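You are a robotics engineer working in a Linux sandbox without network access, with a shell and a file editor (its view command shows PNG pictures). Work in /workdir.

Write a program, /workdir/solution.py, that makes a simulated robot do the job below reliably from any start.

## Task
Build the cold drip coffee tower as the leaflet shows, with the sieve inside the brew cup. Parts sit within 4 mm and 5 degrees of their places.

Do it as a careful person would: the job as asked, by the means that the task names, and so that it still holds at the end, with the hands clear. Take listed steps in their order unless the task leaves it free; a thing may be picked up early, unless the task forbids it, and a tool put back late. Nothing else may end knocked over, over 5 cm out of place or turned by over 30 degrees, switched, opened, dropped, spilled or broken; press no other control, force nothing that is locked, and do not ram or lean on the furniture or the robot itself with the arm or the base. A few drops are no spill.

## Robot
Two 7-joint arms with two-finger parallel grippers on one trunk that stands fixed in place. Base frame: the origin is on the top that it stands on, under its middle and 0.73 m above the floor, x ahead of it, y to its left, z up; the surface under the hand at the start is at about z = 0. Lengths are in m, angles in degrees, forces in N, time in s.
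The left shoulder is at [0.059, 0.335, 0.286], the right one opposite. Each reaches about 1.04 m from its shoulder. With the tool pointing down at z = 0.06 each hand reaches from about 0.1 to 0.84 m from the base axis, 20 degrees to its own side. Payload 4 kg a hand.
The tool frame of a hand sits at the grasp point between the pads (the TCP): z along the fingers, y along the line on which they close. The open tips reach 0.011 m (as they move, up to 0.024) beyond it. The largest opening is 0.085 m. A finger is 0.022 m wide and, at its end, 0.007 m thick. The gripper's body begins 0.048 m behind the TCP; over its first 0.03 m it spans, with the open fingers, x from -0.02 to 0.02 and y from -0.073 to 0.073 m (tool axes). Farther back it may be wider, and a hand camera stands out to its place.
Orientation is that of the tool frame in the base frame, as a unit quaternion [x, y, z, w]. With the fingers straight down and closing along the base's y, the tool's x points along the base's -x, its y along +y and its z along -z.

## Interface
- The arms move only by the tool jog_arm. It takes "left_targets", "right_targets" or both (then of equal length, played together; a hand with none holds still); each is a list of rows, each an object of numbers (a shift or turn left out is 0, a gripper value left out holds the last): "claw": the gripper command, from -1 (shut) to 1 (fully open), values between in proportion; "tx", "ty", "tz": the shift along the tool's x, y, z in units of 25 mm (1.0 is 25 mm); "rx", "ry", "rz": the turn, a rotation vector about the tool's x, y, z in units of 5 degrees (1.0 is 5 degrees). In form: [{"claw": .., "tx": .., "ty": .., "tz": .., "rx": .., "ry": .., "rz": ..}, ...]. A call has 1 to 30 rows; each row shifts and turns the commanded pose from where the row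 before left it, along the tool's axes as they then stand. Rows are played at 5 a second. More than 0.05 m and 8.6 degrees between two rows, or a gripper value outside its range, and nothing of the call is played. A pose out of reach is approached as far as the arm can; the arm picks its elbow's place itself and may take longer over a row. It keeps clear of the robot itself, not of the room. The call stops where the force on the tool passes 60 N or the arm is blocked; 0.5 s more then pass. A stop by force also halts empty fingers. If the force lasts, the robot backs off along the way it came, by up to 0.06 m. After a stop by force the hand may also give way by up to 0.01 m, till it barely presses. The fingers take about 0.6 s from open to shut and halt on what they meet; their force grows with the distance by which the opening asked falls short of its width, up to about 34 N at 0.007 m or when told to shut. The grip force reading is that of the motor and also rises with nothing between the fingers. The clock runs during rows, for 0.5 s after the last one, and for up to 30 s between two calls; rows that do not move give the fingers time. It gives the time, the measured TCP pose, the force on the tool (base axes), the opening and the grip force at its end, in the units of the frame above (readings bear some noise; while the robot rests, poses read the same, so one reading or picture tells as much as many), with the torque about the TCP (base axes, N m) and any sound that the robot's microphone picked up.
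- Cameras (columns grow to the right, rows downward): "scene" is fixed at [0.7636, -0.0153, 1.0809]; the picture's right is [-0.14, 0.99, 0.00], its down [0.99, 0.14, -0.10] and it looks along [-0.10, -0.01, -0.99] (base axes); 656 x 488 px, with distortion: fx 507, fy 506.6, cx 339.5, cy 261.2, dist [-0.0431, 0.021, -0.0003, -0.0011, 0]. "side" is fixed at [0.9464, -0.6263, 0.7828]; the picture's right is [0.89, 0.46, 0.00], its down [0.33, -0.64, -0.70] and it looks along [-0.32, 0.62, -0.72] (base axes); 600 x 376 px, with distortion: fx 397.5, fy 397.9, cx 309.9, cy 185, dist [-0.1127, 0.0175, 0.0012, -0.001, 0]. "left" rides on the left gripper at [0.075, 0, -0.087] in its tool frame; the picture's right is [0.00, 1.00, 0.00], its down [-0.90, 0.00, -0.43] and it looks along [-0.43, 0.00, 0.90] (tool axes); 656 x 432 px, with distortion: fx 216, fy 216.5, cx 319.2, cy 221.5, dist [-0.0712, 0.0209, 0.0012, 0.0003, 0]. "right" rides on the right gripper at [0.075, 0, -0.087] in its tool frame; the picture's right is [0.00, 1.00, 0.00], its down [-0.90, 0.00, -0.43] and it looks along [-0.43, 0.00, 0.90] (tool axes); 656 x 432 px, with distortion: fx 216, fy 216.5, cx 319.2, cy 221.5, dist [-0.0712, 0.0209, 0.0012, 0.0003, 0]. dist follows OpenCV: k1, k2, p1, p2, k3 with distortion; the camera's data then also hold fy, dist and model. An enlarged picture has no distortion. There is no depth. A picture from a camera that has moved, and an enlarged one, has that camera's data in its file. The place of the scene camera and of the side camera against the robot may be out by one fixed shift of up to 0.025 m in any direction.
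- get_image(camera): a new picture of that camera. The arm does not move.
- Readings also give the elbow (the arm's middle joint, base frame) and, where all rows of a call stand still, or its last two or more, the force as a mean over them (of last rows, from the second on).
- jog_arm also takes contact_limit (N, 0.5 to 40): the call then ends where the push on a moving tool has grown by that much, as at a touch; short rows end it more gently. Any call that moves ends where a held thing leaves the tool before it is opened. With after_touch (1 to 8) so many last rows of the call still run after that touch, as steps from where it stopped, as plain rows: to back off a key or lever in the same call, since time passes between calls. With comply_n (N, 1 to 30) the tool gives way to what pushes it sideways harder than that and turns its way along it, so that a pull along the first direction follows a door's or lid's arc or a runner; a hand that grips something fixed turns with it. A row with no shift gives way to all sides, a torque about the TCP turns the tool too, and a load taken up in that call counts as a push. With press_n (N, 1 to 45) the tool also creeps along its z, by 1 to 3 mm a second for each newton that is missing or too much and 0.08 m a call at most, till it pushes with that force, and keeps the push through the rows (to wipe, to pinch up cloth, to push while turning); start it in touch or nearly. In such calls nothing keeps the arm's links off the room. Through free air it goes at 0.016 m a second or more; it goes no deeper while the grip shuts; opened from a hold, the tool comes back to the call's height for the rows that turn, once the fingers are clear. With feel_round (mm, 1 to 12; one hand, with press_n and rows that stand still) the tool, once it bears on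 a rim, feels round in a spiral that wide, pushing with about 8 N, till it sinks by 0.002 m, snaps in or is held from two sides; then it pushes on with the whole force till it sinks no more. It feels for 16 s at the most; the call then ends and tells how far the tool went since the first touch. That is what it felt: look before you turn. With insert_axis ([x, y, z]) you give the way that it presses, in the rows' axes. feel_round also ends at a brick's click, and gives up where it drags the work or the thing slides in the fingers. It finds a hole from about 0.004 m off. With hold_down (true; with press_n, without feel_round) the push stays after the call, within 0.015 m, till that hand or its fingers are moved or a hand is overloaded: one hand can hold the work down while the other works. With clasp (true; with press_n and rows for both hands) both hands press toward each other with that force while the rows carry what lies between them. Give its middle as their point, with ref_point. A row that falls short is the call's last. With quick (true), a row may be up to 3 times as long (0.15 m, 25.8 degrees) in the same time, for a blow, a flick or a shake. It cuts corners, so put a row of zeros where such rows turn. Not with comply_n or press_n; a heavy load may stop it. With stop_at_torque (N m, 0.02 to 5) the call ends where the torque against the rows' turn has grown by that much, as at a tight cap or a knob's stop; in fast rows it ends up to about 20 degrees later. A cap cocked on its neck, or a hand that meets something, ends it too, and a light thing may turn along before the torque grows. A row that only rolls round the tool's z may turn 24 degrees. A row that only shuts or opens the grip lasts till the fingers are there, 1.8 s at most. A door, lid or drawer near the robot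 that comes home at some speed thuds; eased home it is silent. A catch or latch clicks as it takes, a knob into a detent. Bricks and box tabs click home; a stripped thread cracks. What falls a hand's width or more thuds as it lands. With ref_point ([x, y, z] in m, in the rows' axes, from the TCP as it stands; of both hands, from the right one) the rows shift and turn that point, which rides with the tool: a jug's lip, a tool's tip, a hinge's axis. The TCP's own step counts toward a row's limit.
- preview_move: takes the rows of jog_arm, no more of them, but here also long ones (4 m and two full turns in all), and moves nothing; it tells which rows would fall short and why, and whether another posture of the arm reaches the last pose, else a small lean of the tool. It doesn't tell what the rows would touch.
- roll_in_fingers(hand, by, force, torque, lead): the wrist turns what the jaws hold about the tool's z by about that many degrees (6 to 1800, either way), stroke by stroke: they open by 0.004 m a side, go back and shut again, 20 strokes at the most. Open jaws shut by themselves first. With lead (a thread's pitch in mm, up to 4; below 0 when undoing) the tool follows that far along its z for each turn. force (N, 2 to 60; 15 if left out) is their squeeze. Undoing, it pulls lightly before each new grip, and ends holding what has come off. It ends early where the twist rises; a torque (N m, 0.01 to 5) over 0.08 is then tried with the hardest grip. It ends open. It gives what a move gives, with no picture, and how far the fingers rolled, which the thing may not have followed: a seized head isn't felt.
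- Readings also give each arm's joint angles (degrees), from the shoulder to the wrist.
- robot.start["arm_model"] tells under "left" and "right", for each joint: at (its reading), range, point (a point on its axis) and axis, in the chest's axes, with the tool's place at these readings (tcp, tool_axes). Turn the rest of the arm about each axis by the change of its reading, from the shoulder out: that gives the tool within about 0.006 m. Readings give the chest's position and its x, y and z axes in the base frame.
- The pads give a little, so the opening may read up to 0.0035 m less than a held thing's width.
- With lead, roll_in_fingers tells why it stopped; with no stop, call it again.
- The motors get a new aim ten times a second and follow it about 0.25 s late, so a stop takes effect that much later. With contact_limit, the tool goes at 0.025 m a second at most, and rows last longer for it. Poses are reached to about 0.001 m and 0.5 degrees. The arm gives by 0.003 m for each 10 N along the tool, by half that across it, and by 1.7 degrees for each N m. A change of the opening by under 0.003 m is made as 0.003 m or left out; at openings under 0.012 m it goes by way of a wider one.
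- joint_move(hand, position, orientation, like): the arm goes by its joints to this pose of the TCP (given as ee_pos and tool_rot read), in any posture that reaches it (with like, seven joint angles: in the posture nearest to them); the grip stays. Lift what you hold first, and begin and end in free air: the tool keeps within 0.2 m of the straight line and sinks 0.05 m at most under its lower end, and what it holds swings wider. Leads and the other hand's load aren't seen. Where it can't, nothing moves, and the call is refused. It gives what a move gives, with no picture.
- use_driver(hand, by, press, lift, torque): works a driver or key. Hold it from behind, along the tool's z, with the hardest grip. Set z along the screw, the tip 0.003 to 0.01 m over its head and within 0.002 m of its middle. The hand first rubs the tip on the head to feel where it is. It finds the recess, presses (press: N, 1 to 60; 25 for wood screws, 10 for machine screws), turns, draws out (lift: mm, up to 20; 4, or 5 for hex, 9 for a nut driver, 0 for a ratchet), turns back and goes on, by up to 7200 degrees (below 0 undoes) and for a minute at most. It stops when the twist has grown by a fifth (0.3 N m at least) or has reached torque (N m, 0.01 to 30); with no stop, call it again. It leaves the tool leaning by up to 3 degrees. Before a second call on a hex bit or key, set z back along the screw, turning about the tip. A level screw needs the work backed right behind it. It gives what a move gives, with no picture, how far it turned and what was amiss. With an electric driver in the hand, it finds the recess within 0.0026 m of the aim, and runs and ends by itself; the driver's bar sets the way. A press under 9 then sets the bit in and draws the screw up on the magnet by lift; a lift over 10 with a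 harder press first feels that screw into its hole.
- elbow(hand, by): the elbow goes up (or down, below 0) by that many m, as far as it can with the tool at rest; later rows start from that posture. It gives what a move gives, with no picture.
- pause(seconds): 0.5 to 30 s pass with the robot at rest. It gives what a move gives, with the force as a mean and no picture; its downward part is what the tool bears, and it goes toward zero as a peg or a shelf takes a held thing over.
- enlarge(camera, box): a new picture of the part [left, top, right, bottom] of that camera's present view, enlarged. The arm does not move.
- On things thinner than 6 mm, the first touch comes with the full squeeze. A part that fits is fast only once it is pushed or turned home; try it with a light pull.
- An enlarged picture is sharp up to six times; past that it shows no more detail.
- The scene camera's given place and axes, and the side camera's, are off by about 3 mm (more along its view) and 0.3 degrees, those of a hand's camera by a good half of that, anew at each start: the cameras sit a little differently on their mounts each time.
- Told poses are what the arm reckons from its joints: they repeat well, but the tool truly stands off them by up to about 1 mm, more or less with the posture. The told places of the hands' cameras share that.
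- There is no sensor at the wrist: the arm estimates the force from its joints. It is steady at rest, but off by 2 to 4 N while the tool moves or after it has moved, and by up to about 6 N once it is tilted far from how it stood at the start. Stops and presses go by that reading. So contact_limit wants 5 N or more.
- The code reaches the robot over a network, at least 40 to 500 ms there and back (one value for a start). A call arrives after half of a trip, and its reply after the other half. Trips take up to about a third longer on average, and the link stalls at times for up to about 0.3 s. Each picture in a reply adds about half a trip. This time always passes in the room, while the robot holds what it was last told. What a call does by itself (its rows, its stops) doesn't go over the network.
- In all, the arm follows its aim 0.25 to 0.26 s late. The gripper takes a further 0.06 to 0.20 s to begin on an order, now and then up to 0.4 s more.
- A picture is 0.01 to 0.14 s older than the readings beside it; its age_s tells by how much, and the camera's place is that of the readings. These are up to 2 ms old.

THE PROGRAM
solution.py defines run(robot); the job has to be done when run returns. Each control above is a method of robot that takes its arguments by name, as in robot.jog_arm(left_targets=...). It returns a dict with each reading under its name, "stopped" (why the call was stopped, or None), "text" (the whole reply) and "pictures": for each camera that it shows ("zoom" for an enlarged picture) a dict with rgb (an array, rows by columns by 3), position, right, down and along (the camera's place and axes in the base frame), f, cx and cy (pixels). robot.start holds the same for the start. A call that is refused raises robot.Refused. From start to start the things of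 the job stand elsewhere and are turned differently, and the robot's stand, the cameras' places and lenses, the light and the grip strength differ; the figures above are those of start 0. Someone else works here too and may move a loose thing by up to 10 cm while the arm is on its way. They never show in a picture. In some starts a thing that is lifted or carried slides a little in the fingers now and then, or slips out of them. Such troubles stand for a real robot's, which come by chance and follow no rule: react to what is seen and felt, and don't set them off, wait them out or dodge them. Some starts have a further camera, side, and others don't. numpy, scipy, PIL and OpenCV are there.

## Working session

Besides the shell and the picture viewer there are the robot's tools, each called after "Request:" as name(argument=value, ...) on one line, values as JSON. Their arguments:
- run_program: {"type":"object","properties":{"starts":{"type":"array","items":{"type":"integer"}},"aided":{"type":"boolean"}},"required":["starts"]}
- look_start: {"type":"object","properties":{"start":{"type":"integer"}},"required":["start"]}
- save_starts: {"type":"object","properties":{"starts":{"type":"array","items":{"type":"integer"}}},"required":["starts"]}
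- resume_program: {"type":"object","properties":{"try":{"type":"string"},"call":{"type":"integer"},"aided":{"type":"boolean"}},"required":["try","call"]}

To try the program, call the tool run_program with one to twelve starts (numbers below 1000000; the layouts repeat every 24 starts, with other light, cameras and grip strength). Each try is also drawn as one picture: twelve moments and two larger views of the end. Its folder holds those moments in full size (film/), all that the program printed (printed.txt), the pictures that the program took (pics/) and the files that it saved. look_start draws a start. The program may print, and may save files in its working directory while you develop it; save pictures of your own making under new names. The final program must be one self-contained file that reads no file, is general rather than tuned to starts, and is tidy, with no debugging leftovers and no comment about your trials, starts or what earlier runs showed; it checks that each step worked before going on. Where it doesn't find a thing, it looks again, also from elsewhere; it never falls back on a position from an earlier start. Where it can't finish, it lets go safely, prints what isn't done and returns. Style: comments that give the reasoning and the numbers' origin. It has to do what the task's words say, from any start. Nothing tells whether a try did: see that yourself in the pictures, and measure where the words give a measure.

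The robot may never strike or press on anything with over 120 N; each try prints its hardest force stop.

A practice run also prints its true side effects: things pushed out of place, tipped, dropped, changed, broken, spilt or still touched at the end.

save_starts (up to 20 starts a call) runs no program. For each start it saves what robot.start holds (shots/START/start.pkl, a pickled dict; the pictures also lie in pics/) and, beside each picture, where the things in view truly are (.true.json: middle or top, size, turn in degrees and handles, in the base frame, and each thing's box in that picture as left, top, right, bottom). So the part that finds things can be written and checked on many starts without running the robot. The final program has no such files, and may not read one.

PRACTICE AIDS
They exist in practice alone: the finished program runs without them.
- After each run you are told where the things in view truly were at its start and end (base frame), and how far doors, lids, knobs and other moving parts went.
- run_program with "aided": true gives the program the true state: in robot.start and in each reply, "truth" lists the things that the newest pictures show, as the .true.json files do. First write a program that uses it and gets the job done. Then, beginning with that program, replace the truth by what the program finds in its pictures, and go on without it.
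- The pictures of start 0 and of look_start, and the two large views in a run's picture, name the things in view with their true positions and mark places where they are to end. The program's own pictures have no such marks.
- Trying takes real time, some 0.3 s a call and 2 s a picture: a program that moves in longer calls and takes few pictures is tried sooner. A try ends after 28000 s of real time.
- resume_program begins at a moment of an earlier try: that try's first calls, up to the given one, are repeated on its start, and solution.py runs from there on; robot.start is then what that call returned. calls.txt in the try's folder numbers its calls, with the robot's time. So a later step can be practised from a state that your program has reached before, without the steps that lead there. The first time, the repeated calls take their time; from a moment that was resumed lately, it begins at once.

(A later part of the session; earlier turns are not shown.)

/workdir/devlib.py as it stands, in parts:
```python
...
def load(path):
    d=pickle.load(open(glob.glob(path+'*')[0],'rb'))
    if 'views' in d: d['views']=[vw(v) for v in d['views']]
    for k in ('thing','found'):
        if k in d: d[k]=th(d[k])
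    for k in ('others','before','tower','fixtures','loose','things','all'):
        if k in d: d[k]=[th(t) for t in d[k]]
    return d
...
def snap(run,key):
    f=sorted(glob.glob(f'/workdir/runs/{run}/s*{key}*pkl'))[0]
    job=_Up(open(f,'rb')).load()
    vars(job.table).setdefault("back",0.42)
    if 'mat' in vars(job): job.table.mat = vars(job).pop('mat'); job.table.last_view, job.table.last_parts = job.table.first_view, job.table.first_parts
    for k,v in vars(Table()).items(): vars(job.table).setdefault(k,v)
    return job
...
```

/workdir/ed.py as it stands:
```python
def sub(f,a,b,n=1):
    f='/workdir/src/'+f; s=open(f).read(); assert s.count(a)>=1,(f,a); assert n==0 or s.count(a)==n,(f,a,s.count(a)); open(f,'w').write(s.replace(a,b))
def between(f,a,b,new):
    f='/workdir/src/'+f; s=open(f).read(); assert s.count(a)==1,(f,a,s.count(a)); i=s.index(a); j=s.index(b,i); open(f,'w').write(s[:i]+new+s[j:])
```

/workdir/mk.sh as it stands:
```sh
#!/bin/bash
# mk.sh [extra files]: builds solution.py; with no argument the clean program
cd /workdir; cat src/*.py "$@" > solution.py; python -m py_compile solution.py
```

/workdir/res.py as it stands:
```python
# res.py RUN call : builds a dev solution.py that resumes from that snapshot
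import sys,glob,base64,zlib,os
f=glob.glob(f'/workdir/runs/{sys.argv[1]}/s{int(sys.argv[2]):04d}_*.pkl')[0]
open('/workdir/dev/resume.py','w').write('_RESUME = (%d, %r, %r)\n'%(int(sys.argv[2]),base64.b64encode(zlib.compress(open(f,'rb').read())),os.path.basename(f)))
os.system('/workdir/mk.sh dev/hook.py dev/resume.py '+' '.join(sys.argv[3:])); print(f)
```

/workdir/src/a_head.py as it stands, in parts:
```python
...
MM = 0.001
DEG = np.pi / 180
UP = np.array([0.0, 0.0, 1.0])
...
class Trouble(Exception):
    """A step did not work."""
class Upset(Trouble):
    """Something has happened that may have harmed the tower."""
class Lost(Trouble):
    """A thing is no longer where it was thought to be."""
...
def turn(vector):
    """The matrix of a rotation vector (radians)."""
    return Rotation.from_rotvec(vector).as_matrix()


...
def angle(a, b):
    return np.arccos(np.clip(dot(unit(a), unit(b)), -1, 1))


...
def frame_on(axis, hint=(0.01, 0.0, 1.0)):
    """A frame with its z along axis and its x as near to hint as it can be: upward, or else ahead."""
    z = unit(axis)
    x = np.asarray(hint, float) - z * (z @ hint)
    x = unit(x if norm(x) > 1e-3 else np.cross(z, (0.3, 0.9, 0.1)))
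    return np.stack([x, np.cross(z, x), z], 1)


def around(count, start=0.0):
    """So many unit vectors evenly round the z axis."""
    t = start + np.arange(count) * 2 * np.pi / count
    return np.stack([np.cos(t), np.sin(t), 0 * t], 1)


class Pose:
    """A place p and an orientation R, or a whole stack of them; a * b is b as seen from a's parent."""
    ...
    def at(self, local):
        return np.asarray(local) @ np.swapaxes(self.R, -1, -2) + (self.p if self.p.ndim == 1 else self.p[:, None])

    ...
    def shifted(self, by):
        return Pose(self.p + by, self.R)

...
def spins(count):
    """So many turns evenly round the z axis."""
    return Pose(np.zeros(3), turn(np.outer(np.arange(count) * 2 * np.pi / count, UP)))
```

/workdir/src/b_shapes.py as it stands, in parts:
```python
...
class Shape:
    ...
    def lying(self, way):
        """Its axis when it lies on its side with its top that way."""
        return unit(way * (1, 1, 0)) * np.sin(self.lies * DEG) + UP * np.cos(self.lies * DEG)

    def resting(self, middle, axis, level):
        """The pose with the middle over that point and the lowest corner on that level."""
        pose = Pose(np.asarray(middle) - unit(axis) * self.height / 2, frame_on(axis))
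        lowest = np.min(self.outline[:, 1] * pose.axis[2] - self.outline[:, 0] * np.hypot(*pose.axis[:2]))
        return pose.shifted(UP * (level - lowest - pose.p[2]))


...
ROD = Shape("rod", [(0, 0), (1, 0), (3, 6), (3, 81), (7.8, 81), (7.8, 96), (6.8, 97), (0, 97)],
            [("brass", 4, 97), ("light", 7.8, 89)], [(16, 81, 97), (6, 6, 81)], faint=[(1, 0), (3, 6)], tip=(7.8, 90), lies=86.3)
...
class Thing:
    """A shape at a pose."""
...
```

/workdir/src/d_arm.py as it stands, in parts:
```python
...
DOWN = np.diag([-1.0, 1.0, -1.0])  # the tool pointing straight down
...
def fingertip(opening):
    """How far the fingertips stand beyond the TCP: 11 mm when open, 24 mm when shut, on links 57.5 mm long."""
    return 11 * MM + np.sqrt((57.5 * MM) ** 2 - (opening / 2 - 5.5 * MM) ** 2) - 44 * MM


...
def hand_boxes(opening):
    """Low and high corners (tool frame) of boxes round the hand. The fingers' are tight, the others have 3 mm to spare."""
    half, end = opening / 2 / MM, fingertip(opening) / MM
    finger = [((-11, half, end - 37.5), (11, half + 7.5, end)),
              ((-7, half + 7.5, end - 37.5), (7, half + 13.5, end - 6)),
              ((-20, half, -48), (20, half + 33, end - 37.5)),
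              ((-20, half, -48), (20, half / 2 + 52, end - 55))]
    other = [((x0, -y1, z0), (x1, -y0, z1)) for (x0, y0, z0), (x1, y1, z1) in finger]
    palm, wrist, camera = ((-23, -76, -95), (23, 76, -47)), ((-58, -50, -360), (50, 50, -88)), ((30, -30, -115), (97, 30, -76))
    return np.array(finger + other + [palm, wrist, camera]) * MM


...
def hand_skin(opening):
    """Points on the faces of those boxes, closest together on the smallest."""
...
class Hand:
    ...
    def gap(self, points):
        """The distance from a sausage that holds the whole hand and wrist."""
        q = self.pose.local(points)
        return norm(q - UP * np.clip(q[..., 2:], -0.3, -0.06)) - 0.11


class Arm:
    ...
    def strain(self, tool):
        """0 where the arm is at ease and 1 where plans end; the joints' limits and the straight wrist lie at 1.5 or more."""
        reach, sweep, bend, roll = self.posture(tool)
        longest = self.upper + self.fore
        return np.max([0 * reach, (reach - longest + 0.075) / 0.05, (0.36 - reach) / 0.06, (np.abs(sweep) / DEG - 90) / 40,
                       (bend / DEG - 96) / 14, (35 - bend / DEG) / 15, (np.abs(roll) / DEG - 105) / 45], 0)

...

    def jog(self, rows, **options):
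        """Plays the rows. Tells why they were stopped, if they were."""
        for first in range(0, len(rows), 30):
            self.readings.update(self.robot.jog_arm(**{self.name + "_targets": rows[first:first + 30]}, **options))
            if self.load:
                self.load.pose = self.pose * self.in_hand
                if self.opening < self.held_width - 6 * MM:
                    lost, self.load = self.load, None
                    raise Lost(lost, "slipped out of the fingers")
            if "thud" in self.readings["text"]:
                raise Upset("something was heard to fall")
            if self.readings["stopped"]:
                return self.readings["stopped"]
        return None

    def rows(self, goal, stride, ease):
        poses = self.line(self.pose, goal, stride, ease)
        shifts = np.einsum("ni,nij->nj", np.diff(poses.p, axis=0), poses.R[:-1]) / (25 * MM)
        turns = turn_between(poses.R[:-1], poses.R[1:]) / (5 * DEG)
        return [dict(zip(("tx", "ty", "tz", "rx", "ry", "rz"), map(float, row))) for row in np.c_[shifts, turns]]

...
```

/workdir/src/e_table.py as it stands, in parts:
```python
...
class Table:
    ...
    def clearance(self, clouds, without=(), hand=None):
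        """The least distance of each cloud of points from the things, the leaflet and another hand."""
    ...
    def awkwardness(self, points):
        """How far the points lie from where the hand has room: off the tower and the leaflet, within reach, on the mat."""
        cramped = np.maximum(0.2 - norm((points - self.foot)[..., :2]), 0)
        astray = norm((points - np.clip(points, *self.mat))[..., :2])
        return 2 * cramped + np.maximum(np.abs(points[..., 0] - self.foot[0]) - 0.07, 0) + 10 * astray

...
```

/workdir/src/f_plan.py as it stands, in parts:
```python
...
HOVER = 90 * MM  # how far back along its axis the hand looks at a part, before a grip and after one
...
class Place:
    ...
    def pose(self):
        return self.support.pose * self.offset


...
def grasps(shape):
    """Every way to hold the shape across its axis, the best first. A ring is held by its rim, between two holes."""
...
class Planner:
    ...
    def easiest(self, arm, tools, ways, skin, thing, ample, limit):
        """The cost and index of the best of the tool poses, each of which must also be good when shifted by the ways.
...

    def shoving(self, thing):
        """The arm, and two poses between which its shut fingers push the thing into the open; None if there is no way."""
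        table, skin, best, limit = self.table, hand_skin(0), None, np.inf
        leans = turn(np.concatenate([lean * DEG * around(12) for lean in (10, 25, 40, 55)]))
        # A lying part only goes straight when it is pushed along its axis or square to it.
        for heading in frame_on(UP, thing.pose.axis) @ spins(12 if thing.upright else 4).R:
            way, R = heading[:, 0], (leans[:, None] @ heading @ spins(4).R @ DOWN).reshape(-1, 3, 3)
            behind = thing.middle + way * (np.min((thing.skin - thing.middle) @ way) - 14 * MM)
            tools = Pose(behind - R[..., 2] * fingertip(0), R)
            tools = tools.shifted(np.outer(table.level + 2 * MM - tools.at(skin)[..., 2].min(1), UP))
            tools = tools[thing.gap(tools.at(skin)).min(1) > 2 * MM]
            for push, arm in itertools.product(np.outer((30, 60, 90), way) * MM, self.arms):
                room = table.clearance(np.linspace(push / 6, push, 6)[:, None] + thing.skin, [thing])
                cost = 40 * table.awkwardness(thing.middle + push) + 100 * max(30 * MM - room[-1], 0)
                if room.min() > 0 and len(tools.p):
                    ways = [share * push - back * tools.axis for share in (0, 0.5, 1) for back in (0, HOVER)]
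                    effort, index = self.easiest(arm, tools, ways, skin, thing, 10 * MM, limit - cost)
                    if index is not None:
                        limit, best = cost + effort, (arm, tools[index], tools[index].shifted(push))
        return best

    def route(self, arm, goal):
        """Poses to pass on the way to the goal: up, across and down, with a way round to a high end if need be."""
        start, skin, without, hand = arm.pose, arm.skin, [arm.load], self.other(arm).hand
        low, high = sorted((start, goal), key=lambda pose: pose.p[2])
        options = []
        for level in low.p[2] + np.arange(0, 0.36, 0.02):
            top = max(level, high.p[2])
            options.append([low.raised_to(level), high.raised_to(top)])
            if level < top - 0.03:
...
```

View /workdir/runs/027_start107/film.png

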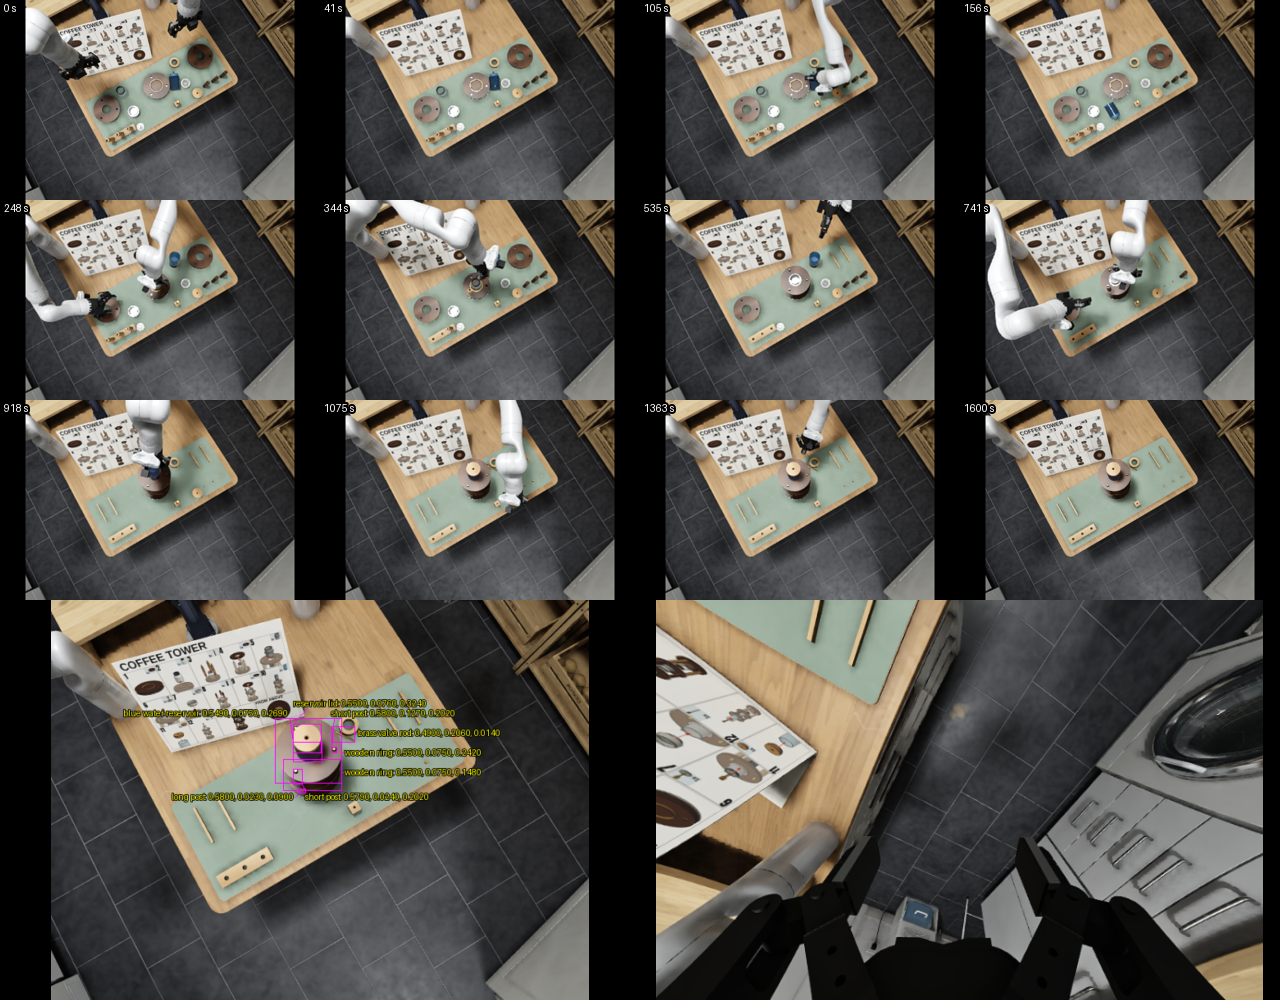

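```bash
cd /workdir && cat devlib.py | head -60; cat > t43.py <<'E'
from devlib import *
job=snap('027_start107',720); t=job.table
print([ (x.shape.name,np.round(x.pose.p*1000)) for x in t.fixtures+t.loose], t.back, t.level)
thing=t.loose[0]; arm=job.arms[0]; turns=spins(48)
rows=[]
for g in grasps(ROD):
    tools=thing.pose*turns*g.pose; skin=hand_skin(g.width+2*g.slack)
    floor=tools.at(skin)[...,2].min(-1)-t.level
    ok=np.flatnonzero(floor>0.0015)
    for i in ok:
        cl=t.clearance(tools[i:i+1].at(skin),[thing])[0]
        rows.append((round(cl*1000,1),round(float(arm.strain(tools[i])),2),round(g.width*1000),g.slack,round(angle(g.pose.axis,-UP)/DEG),np.round(g.pose.p*1000),round(floor[i]*1000,1),np.round(tools[i].axis,2)))
rows.sort(key=lambda r:-r[0])
print(len(rows))
for r in rows[:25]: print(r)
E
python t43.py
```

```text
import pickle,glob,json,sys,time,os
for f in sorted(glob.glob('/workdir/src/*.py')): exec(compile(open(f).read(),f,'exec'))
from PIL import Image,ImageDraw
np.set_printoptions(precision=4,suppress=True,linewidth=200)
def overlay(view,things,others=(),up=1,gamma=0.7,label='',sp=5):
    im=cv2.resize((view.rgb**gamma*255).astype(np.uint8),None,fx=up,fy=up,interpolation=cv2.INTER_CUBIC)
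    if things:
        pts,tg=view.marks(things,others,sp); px=view.project(pts)
        m,_,w=view.misses(pts,tg,things[0].middle,2.5)
        for p,cc in zip(px,w):
            cv2.circle(im,tuple(np.round(((p+0.5)*up-0.5)*16).astype(int)),int(12*up**0.5),(0,0,255) if cc>0.4 else (255,0,0),-1,cv2.LINE_AA,4)
    cv2.putText(im,label,(3,14),0,0.5,(255,255,0),1)
    return im
def sheet(ims,cols,out='pics/m.png',maxw=2000):
    w=max(i.shape[1] for i in ims);h=max(i.shape[0] for i in ims)
    W=np.zeros((h*((len(ims)+cols-1)//cols),w*cols,3),np.uint8)
    for k,i in enumerate(ims): W[h*(k//cols):h*(k//cols)+i.shape[0],w*(k%cols):w*(k%cols)+i.shape[1]]=i
    W=Image.fromarray(W)
    if W.width>maxw: W=W.resize((maxw,int(W.height*maxw/W.width)),Image.LANCZOS)
    W.save(out)
def fitcircle(views,thing,r,z,freez=True,reach=6,others=()):
    pose=thing.pose
    for rc in(reach,4,3,2,2):
        A=[];B=[]
        for v in views:
            w=around(90); P=pose.at(UP*z+r*w)
            # visibility is judged at the model's nearest corner
            c=thing.shape.outline[np.argmin(norm(thing.shape.outline-(r,z)))]
            ok=v.shows(pose.at(UP*c[1]+c[0]*w),[thing,*others])&v.frames(P)
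            P=P[ok];w=w[ok]@pose.R.T
            if not len(P): continue
            m,S,W=v.misses(P,np.cross(pose.axis,w),pose.p,rc); g=S[:,:3]; W=np.sqrt(W)
            A.append(np.c_[(g*w).sum(1),g@pose.axis]*W[:,None]);B.append(m*W)
        if not A: return None
        A=np.concatenate(A);B=np.concatenate(B)
        if not freez: A[:,1]=0
        x=np.linalg.solve(A.T@A+np.eye(2)*1e5,A.T@B); r+=x[0];z+=x[1]
    return round(float(r*1000),2),round(float(z*1000),2),round(float(np.std(B-A@x)),2),len(B)

SHAPES={s.name:s for s in (BASE,CARAFE,LONG_POST,RING,CUP,SIEVE,DISH,SHORT_POST,RESERVOIR,LID,ROD,STAND,PEG,RACK,BLOCK,BARS)}
TRUE={'long post':LONG_POST,'short post':SHORT_POST,'wooden ring':RING,'small carafe':CARAFE,'steel brew cup':CUP,'coffee sieve':SIEVE,'white drip dish':DISH,'blue water reservoir':RESERVOIR,'reservoir lid':LID,'brass valve rod':ROD}
class FakeRobot:
    def __init__(s,start): s.start=start
def shot(n,cam='scene',up=1):
    st=pickle.load(open(f'/workdir/shots/{n}/start.pkl','rb')); p=dict(st['pictures'][cam]); c=Camera(FakeRobot(st),cam)
    K=np.array([[p['f'],0,p['cx']],[0,p.get('fy',p['f']),p['cy']],[0,0,1]]); h,w=p['rgb'].shape[:2]
    N=np.array([[p['f']*up,0,(p['cx']+.5)*up-.5],[0,p['f']*up,(p['cy']+.5)*up-.5],[0,0,1]])
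    m=cv2.initUndistortRectifyMap(K,np.array(p.get('dist',[0]*5),float),None,N,(int(w*up),int(h*up)),cv2.CV_32FC1)
    p.update(rgb=cv2.remap(np.asarray(p['rgb']),*m,cv2.INTER_CUBIC),f=N[0,0],cx=N[0,2],cy=N[1,2])
    truth=json.load(open(f'/workdir/shots/{n}/pics/000_{cam}.true.json'))['things']
    return View(p,c),truth,st
def true_things(truth):
    out=[]
    for t in truth:
        s=TRUE.get(t['name'])
        if s and t['tilt']<3: out.append(Thing(s,Pose((*t['centre'][:2],t['foot_top_z'][0]),turn(UP*np.pi))))
    return out
class Cam: pass
def th(t): return Thing(SHAPES[t[0]],Pose(t[1],t[2]))
def vw(d,cams=None):
[('bars', array([522., 394.,   8.])), ('bars', array([ 524., -244.,    8.])), ('rack', array([ 695., -290.,    8.])), ('rack', array([ 695., -230.,    8.])), ('rack', array([ 695., -171.,    8.])), ('peg', array([693., 323.,   8.])), ('peg', array([692., 441.,   8.])), ('peg', array([692., 382.,   8.])), ('block', array([702., 127.,   8.])), ('stand', array([480., 238.,   8.])), ('rod', array([545., 240.,  10.]))] 0.4200412217056112 0.007636896946528622
120
(np.float64(5.5), 0.0, 16, 0.004, 90, array([ 19.,   0., 100.]), np.float64(3.6), array([-0.06, -0.03, -1.  ]))
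(np.float64(5.5), 0.0, 16, 0.004, 90, array([-19.,   0., 100.]), np.float64(3.6), array([-0.06, -0.03, -1.  ]))
(np.float64(4.3), 0.0, 16, 0.008, 90, array([ 19.,   0., 100.]), np.float64(4.1), array([-0.06, -0.03, -1.  ]))
(np.float64(4.3), 0.0, 16, 0.008, 90, array([-19.,   0., 100.]), np.float64(4.1), array([-0.06, -0.03, -1.  ]))
(np.float64(2.6), 0.0, 16, 0.004, 90, array([19.,  0., 97.]), np.float64(3.4), array([-0.06, -0.03, -1.  ]))
(np.float64(2.6), 0.0, 16, 0.004, 90, array([-19.,   0.,  97.]), np.float64(3.4), array([-0.06, -0.03, -1.  ]))
(np.float64(1.5), 0.65, 16, 0.004, 120, array([22.,  0., 89.]), np.float64(3.7), array([-0.47, -0.29, -0.83]))
(np.float64(1.5), 0.0, 16, 0.004, 120, array([-22.,   0.,  89.]), np.float64(3.7), array([-0.47, -0.29, -0.83]))
(np.float64(1.4), 0.0, 16, 0.008, 90, array([19.,  0., 97.]), np.float64(4.0), array([-0.06, -0.03, -1.  ]))
(np.float64(1.4), 0.0, 16, 0.008, 90, array([-19.,   0.,  97.]), np.float64(4.0), array([-0.06, -0.03, -1.  ]))
(np.float64(-0.5), 0.25, 16, 0.004, 75, array([-19.,   0.,  99.]), np.float64(2.2), array([ 0.16,  0.11, -0.98]))
(np.float64(-0.5), 0.37, 16, 0.004, 105, array([21.,  0., 90.]), np.float64(3.3), array([-0.27, -0.17, -0.95]))
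(np.float64(-0.5), 0.0, 16, 0.004, 105, array([-21.,   0.,  90.]), np.float64(3.3), array([-0.27, -0.17, -0.95]))
(np.float64(-0.5), 0.65, 16, 0.008, 120, array([22.,  0., 89.]), np.float64(4.2), array([-0.47, -0.29, -0.83]))
(np.float64(-0.5), 0.0, 16, 0.008, 120, array([-22.,   0.,  89.]), np.float64(4.2), array([-0.47, -0.29, -0.83]))
(np.float64(-1.0), 0.79, 16, 0.004, 135, array([20.,  0., 84.]), np.float64(3.8), array([-0.64, -0.4 , -0.66]))
(np.float64(-1.0), 0.0, 16, 0.004, 135, array([-20.,   0.,  84.]), np.float64(3.8), array([-0.64, -0.4 , -0.66]))
(np.float64(-1.5), 0.79, 16, 0.008, 135, array([20.,  0., 84.]), np.float64(4.1), array([-0.64, -0.4 , -0.66]))
(np.float64(-1.5), 0.0, 16, 0.008, 135, array([-20.,   0.,  84.]), np.float64(4.1), array([-0.64, -0.4 , -0.66]))
(np.float64(-2.0), 0.25, 16, 0.008, 75, array([-19.,   0.,  99.]), np.float64(2.7), array([ 0.16,  0.11, -0.98]))
(np.float64(-2.0), 0.37, 16, 0.008, 105, array([21.,  0., 90.]), np.float64(3.9), array([-0.27, -0.17, -0.95]))
(np.float64(-2.0), 0.0, 16, 0.008, 105, array([-21.,   0.,  90.]), np.float64(3.9), array([-0.27, -0.17, -0.95]))
(np.float64(-4.5), 0.0, 16, 0.004, 90, array([19.,  0., 90.]), np.float64(2.9), array([-0.06, -0.03, -1.  ]))
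(np.float64(-4.5), 0.0, 16, 0.004, 90, array([-19.,   0.,  90.]), np.float64(2.9), array([-0.06, -0.03, -1.  ]))
(np.float64(-4.5), 0.66, 16, 0.004, 120, array([22.,  0., 80.]), np.float64(3.1), array([-0.47, -0.29, -0.83]))
```

```bash
cd /workdir && cat > e1.py <<'E'
from ed import *
between('f_plan.py','    def shoving(self, thing):','    def route(','''    def shoving(self, thing):
        """The arm, and two poses between which its shut fingers push the thing into the open; None if there is no way."""
        table, skin, best, limit = self.table, hand_skin(0), None, np.inf
        leans = turn(np.concatenate([lean * DEG * around(12) for lean in (10, 25, 40, 55)]))
        # A lying part only goes straight when it is pushed along its axis or square to it.
        for heading in frame_on(UP, thing.pose.axis) @ spins(12 if thing.upright else 4).R:
            way, R = heading[:, 0], (leans[:, None] @ heading @ spins(4).R @ DOWN).reshape(-1, 3, 3)
            rear = thing.skin[thing.skin @ way < np.min(thing.skin @ way) + 4 * MM]
            if rear[:, 2].max() < table.level + 7 * MM:  # the fingers would ride over it
                continue
            tools = Pose(rear.mean(0) - way * 16 * MM - R[..., 2] * fingertip(0), R)
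            tools = tools.shifted(np.outer(table.level + 1.6 * MM - tools.at(skin)[..., 2].min(1), UP))
            tools = tools[thing.gap(tools.at(skin)).min(1) > 2 * MM]
            for push, arm in itertools.product(np.outer((40, 70, 100, 130), way) * MM, self.arms):
                # The part may graze a fixture, which turns it aside, but nothing that could be pushed along.
                path = np.linspace(push / 8, push, 8)[:, None] + thing.skin
                room = table.clearance(path, [thing])
                cost = 40 * table.awkwardness(thing.middle + push) + 100 * (max(30 * MM - room[-1], 0) - min(room.min(), 0))
                if len(tools.p) and room.min() > -8 * MM and table.clearance(path, [thing, *table.fixtures]).min() > 0:
                    ways = [share * push - back * tools.axis for share in (0, 0.5, 1) for back in (0, HOVER)]
                    effort, index = self.easiest(arm, tools, ways, skin, thing, 10 * MM, limit - cost)
                    if index is not None:
                        limit, best = cost + effort, (arm, tools[index], tools[index].shifted(push))
        return best

''')
sub('d_arm.py','''    palm, wrist, camera = ((-23, -76, -95), (23, 76, -47)), ((-58, -50, -360), (50, 50, -88)), ((30, -30, -115), (97, 30, -76))
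''','''    knuckles = 67 + half * 9 / 42.5  # they draw in as the fingers shut
    palm, wrist = ((-23, -knuckles, -95), (23, knuckles, -47)), ((-58, -50, -360), (50, 50, -88))
    camera = ((30, -30, -115), (97, 30, -76))
''')
E
cat > t42.py <<'E'
from devlib import *
job=snap('027_start107',720); t=job.table; shape=ROD
thing=[x for x in t.loose if x.shape is shape][0]; t.loose.remove(thing)
for c,az in (((677,86),164),((673,116),-90),((661,58),-125),((635,25),30),((656,73),87),((505,214),-147),((495,208),-147),((671,84),105),((640,123),-37),((460,150),-60),((470,180),180)):
    x=Thing(shape,shape.resting(np.r_[c,0]*MM,shape.lying(around(1,az*DEG)[0]),t.level)); t.loose.append(x)
    t0=time.time(); sh=job.plan.shoving(x)
    rooms=[round(float(t.clearance(np.linspace(p/6,p,6)[:,None]+x.skin,[x]).min()*1000)) for p in around(4,az*DEG)*0.03]
    print(c,az,sh and (sh[0].name,np.round((sh[2].p-sh[1].p)*1000),np.round(sh[1].axis,2)),'rooms',rooms,'%.0fs'%(time.time()-t0)); t.loose.remove(x)
E
cp -r src old/src_027; python e1.py && python t42.py
```

```text
(677, 86) 164 None rooms [-10, -8, 6, -7] 0s
(673, 116) -90 ('right', array([ 0., 40.,  0.]), array([ 0.  ,  0.82, -0.57])) rooms [4, -9, 4, 7] 0s
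(661, 58) -125 ('right', array([23., 33.,  0.]), array([ 0.  ,  0.82, -0.57])) rooms [15, 11, -7, -10] 0s
(635, 25) 30 ('right', array([ 50., -87.,   0.]), array([ 0.  ,  0.82, -0.57])) rooms [5, -9, 4, 9] 0s
(656, 73) 87 ('left', array([ -4., -70.,   0.]), array([-0.  , -0.82, -0.57])) rooms [14, -7, 16, -12] 0s
(505, 214) -147 ('left', array([109.,  71.,   0.]), array([-0.41, -0.71, -0.57])) rooms [1, 6, -4, -7] 0s
(495, 208) -147 ('left', array([-22.,  34.,   0.]), array([-0.41, -0.71, -0.57])) rooms [1, 6, -4, -7] 0s
(671, 84) 105 ('left', array([ 26., -97.,   0.]), array([-0.09, -0.15, -0.98])) rooms [13, 3, 12, -13] 0s
(640, 123) -37 None rooms [10, -13, 10, -9] 1s
(460, 150) -60 None rooms [-10, -10, -6, -8] 0s
(470, 180) 180 ('left', array([ 0., 70.,  0.]), array([-0.71, -0.41, -0.57])) rooms [-22, -1, 10, -5] 0s
```

```bash
cd /workdir && python res.py 026_start107 676
```

```text
/workdir/runs/026_start107/s0676_survey.pkl
```

Request:
resume_program(try="026_start107", call=676, aided=true)

```text
start 107: the program ran to its end; ended at 1443 s after 179 calls; force stops 0; side effects: none; picture: runs/028_start107/film.png
truly, at the start (base frame, m): long post middle [0.695, -0.175, 0.085], turned 90.0 degrees; short post middle [0.695, 0.325, 0.058], turned 90.0 degrees; long post middle [0.695, -0.235, 0.085], turned 90.0 degrees; short post middle [0.695, 0.385, 0.058], turned 90.0 degrees; long post middle [0.695, -0.295, 0.085], turned 90.0 degrees; short post middle [0.695, 0.445, 0.058], turned 90.0 degrees; wooden ring middle [0.525, -0.245, 0.023], turned 90.0 degrees; wooden ring middle [0.525, 0.395, 0.023], turned 90.0 degrees; small carafe middle [0.484, -0.116, 0.049], turned -99.0 degrees; steel brew cup middle [0.617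, -0.114, 0.038], turned 4.0 degrees; coffee sieve middle [0.712, -0.127, 0.03], turned -95.0 degrees; white drip dish middle [0.624, 0.231, 0.019], turned -167.0 degrees; blue water reservoir middle [0.577, 0.182, 0.037], turned -115.0 degrees; reservoir lid middle [0.71, 0.261, 0.018], turned 0.0 degrees; brass valve rod middle [0.704, 0.126, 0.057], turned 90.0 degrees; coffee tower leaflet middle [0.236, -0.038, 0.133], turned 76.0 degrees
truly, at the end (base frame, m): long post middle [0.49, 0.075, 0.09], turned 105.0 degrees; short post middle [0.579, 0.024, 0.202], turned 75.0 degrees; long post middle [0.58, 0.127, 0.09], turned 102.0 degrees; short post middle [0.58, 0.127, 0.202], turned 90.0 degrees; long post middle [0.58, 0.023, 0.09], turned 150.0 degrees; short post middle [0.49, 0.075, 0.202], turned 45.0 degrees; wooden ring middle [0.55, 0.075, 0.242], turned -30.0 degrees; wooden ring middle [0.55, 0.075, 0.148], turned -30.0 degrees; small carafe middle [0.55, 0.075, 0.069], turned -100.0 degrees; steel brew cup middle [0.55, 0.075, 0.15], turned 19.0 degrees; white drip dish middle [0.55, 0.075, 0.184], turned -168.0 degrees; blue water reservoir middle [0.549, 0.075, 0.269], turned -89.0 degrees; reservoir lid middle [0.549, 0.075, 0.324], turned -14.0 degrees; brass valve rod middle [0.549, 0.075, 0.302], turned -74.0 degrees
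Trouble: the left arm was stopped: stopped in row 4 (left hand): the held thing left the tool; the commanded pose is now the measured one.
Trouble: the rod had to be pushed into the open.
Trouble: the rod could not be taken as it lay.
The tower is built.
```

```bash
cd /workdir && grep -v "locate\|confirm\|CHOOSE None\|   rod \[" runs/028_start107/log.txt | cut -c1-190 | head -90
```

```text
1035.8 SNAP s0676_survey.pkl
1038.8       TRUTH brass valve rod [406. 526. 278.] tilt 14
1038.8 FIND d001 rod 30.5s scene changes 32846
1071.8       TRUTH brass valve rod [534. 422. 108.] tilt 2
1073.6       TRUTH brass valve rod [533. 353.  89.] tilt 2
1073.6 TROUBLE the rod is not where it was seen
1073.6   VERIFY False rod [482.8 355.2  10.2] tilt 86.3
1077.4       TRUTH brass valve rod [727. 239. 155.] tilt 17
1079.3       TRUTH brass valve rod [777. 191. 135.] tilt 17
1079.3 TROUBLE the rod is not where it was seen
1079.3   VERIFY False rod [715.1 124.    7.6] tilt 0.0
1082.9       TRUTH brass valve rod [457. 403. 109.] tilt 2
1084.7       TRUTH brass valve rod [506. 352.  88.] tilt 2
1084.7 TROUBLE the rod is not where it was seen
1084.7   VERIFY False rod [455.4 355.1  10.2] tilt 86.3
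1088.7       TRUTH brass valve rod [625. 213. 265.] tilt 4
1088.7 FIND d007 rod 7.3s left changes False
1098.9       TRUTH brass valve rod [446. 400. 114.] tilt 2
1100.7       TRUTH brass valve rod [496. 350.  93.] tilt 2
1100.7 TROUBLE the rod is not where it was seen
1100.7   VERIFY False rod [444.9 352.4  21.6] tilt 93.7
1104.0       TRUTH brass valve rod [438. 403. 108.] tilt 2
1105.9       TRUTH brass valve rod [487. 352.  89.] tilt 2
1105.9 TROUBLE the rod is not where it was seen
1105.9   VERIFY False rod [533.4 353.5  10.2] tilt 86.3
1108.1       TRUTH brass valve rod [475. 355. 109.] tilt 2
1110.0       TRUTH brass valve rod [476. 285.  88.] tilt 2
1110.0       TRUTH coffee tower leaflet [236. -38. 133.] tilt 0
1110.0 TROUBLE the rod is not where it was seen
1110.0   VERIFY False rod [489.5 332.6  10.2] tilt 86.3
1114.1       TRUTH brass valve rod [656. 203. 259.] tilt 13
1114.1 FIND d014 rod 7.0s left changes False
1123.3       TRUTH brass valve rod [589. 302. 152.] tilt 2
1125.2       TRUTH brass valve rod [638. 253. 131.] tilt 2
1125.2 TROUBLE the rod is not where it was seen
1125.2   VERIFY False rod [636.  254.8   7.6] tilt 0.0
1127.6       TRUTH brass valve rod [707. 252. 156.] tilt 17
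1129.4       TRUTH brass valve rod [756. 205. 135.] tilt 17
1129.4 TROUBLE the rod is not where it was seen
1129.4   VERIFY False rod [694.2 136.4   8.8] tilt 0.0
1132.2       TRUTH brass valve rod [606. 310. 156.] tilt 16
1134.0       TRUTH brass valve rod [677. 309. 135.] tilt 17
1134.0 TROUBLE the rod is not where it was seen
1134.0   VERIFY False rod [614.1 242.    7.6] tilt 0.0
1136.6       TRUTH brass valve rod [624. 394. 265.] tilt 4
1136.6 FIND d018 rod 10.1s left changes False
1149.2       TRUTH brass valve rod [517. 508. 152.] tilt 2
1151.0       TRUTH brass valve rod [568. 459. 132.] tilt 2
1151.0 TROUBLE the rod is not where it was seen
1151.0   VERIFY False rod [565.  461.7   8.3] tilt 0.0
1153.6       TRUTH brass valve rod [458. 322. 151.] tilt 2
1155.5       TRUTH brass valve rod [507. 272. 131.] tilt 2
1155.5 TROUBLE the rod is not where it was seen
1155.5   VERIFY False rod [505.  274.4   7.6] tilt 0.0
1157.0 TROUBLE the left arm was stopped: stopped in row 4 (left hand): the held thing left the tool; the commanded pose is now the measured one
1157.0 SNAP s0733_survey.pkl
1157.0       TRUTH brass valve rod [554. 310.  15.] tilt 86
1159.7       TRUTH brass valve rod [550. 220.  14.] tilt 86
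1159.7 FIND d022 rod 35.3s scene changes 31717
1194.9   inspected rod [510.1 246.2  10.2] tilt 86.3 0.61
1194.9   VERIFY True rod [510.1 246.2  10.2] tilt 86.3
1194.9 AUDIT begins
1205.7 AUDIT ok
1217.4   inspected rod [509.8 245.8  10.2] tilt 86.3 0.52
1217.4   VERIFY True rod [509.8 245.8  10.2] tilt 86.3
1217.4 CHOOSE ('left', 'rod [638.5 279.1  10.2] tilt 86.3', 'tilt 90', array([-19.45,   0.  ,  97.  ]), 'slack', 0.008, 'cost 8.19') 1.3s
1217.4 CHOOSE ('left', 'rod [644.4 224.9  10.2] tilt 86.3', 'tilt 90', array([-19.45,   0.  ,  97.  ]), 'slack', 0.008, 'cost 8.19') 1.3s
1217.4 CHOOSE ('left', 'rod [624.4 313.4  10.2] tilt 86.3', 'tilt 90', array([-19.45,   0.  ,  97.  ]), 'slack', 0.008, 'cost 8.19') 1.7s
1217.4 CHOOSE ('left', 'rod [610.2 230.7  10.2] tilt 86.3', 'tilt 75', array([-19.12,   0.  ,  99.44]), 'slack', 0.008, 'cost 6.42') 1.1s
1217.4 CHOOSE ('left', 'rod [610.2 327.5  10.2] tilt 86.3', 'tilt 90', array([-19.45,   0.  ,  97.  ]), 'slack', 0.008, 'cost 8.19') 1.5s
1217.4 SHOVE rod [509.8 245.8  10.2] tilt 86.3 ('left', array([572.83, 177.17,  31.6 ]), array([38.55, 58.43,  0.  ]), array([-0.  , -0.82, -0.57])) 0.1s
1241.2   grip left 0.0 -> 0.0 28.2
1247.3       TRUTH brown potting mat [ 330.   75. -266.] tilt 0
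1249.8   feel left left 0.4 F [-2.3  1.8  3. ] j [-32  67 -33  88 -31  49 -19] 
1254.0   feel left left 1.1 F [-3.5 -0.7  0.2] j [-33  69 -30  75 -28  61 -22] 
1254.0       TRUTH brass valve rod [553. 225.  14.] tilt 86
1257.2 TROUBLE the rod had to be pushed into the open
1257.2 SNAP s0759_survey.pkl
1261.3     move left [0.42 0.52 0.34] err 2.1 mm 0.29 deg j [-58  17 -41  84  11  82  47] pred [12 83 46] strain 0.00
1261.3 FIND d030 rod 22.8s scene changes 507
1289.6   inspected rod [512.8 252.   10.2] tilt 86.3 0.68
1289.6   VERIFY True rod [512.8 252.   10.2] tilt 86.3
1297.3   inspected rod [512.7 252.1  10.2] tilt 86.3 0.69
1297.3   VERIFY True rod [512.7 252.1  10.2] tilt 86.3
1297.3 CHOOSE ('left', 'rod [661.9 265.9  10.2] tilt 86.3', 'tilt 75', array([-19.12,   0.  ,  99.44]), 'slack', 0.008, 'cost 6.42') 1.2s
1297.3 CHOOSE ('left', 'rod [647.7 231.7  10.2] tilt 86.3', 'tilt 75', array([-19.12,   0.  ,  99.44]), 'slack', 0.008, 'cost 6.42') 1.2s
1297.3 CHOOSE ('left', 'rod [647.7 300.1  10.2] tilt 86.3', 'tilt 90', array([-19.45,   0.  , 100.  ]), 'slack', 0.008, 'cost 9.07') 1.3s
1297.3 CHOOSE ('left', 'rod [512.7 252.1  10.2] tilt 86.3', 'tilt 90', array([21.45,  0.  , 51.  ]), 'slack', 0.008, 'cost 11.49') 1.9s
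1312.3   grip left 22.0 -> 21.8 0.1
1320.5   inspected rod [513.2 251.8  10.2] tilt 86.3 0.63
```

```bash
cd /workdir && cat > e1.py <<'E'
from ed import *
sub('f_plan.py','''        leans = turn(np.concatenate([lean''','''        tips = skin[skin[:, 2] > fingertip(0) - MM]
        leans = turn(np.concatenate([lean''')
sub('f_plan.py','''table.level + 1.6 * MM - tools.at(skin)[..., 2].min(1), UP))''','''table.level + 1.6 * MM - tools.at(tips)[..., 2].min(1), UP))''')
between('d_arm.py','    def jog(self','    def rows(','''    def check_load(self):
        """The fingers close in when the load is gone, but also when it has slid to where it is thinner."""
        self.load.pose = self.pose * self.in_hand
        if self.opening < max(self.held_width - 6 * MM, self.held_width / 2):
            self.readings.update(self.robot.pause(seconds=1))
            if self.opening < 2 * MM:
                lost, self.load = self.load, None
                raise Lost(lost, "slipped out of the fingers")
            self.held_width = self.opening
            raise Trouble(f"the {self.load.shape.name} has slid far in the fingers")

    def jog(self, rows, **options):
        """Plays the rows. Tells why they were stopped, if they were."""
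        for first in range(0, len(rows), 30):
            self.readings.update(self.robot.jog_arm(**{self.name + "_targets": rows[first:first + 30]}, **options))
            if self.load:
                self.check_load()
            if "thud" in self.readings["text"]:
                raise Upset("something was heard to fall")
            if self.readings["stopped"]:
                return self.readings["stopped"]
        return None

''')
E
python e1.py && python t42.py && ./mk.sh dev/hook.py
```

```text
(677, 86) 164 None rooms [-10, -8, 6, -7] 0s
(673, 116) -90 ('right', array([ 0., 40.,  0.]), array([ 0.  ,  0.82, -0.57])) rooms [4, -9, 4, 7] 1s
(661, 58) -125 ('right', array([23., 33.,  0.]), array([ 0.  ,  0.82, -0.57])) rooms [15, 11, -7, -10] 0s
(635, 25) 30 ('right', array([-35., -20.,   0.]), array([ 0.  ,  0.64, -0.77])) rooms [5, -9, 4, 9] 0s
(656, 73) 87 ('left', array([ -2., -40.,   0.]), array([-0.  , -0.64, -0.77])) rooms [14, -7, 16, -12] 1s
(505, 214) -147 None rooms [1, 6, -4, -7] 1s
(495, 208) -147 ('left', array([ 22., -34.,   0.]), array([-0.  , -0.17, -0.98])) rooms [1, 6, -4, -7] 1s
(671, 84) 105 ('left', array([ 26., -97.,   0.]), array([-0.09, -0.15, -0.98])) rooms [13, 3, 12, -13] 0s
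(640, 123) -37 None rooms [10, -13, 10, -9] 1s
(460, 150) -60 None rooms [-10, -10, -6, -8] 0s
(470, 180) 180 None rooms [-22, -1, 10, -5] 0s
```

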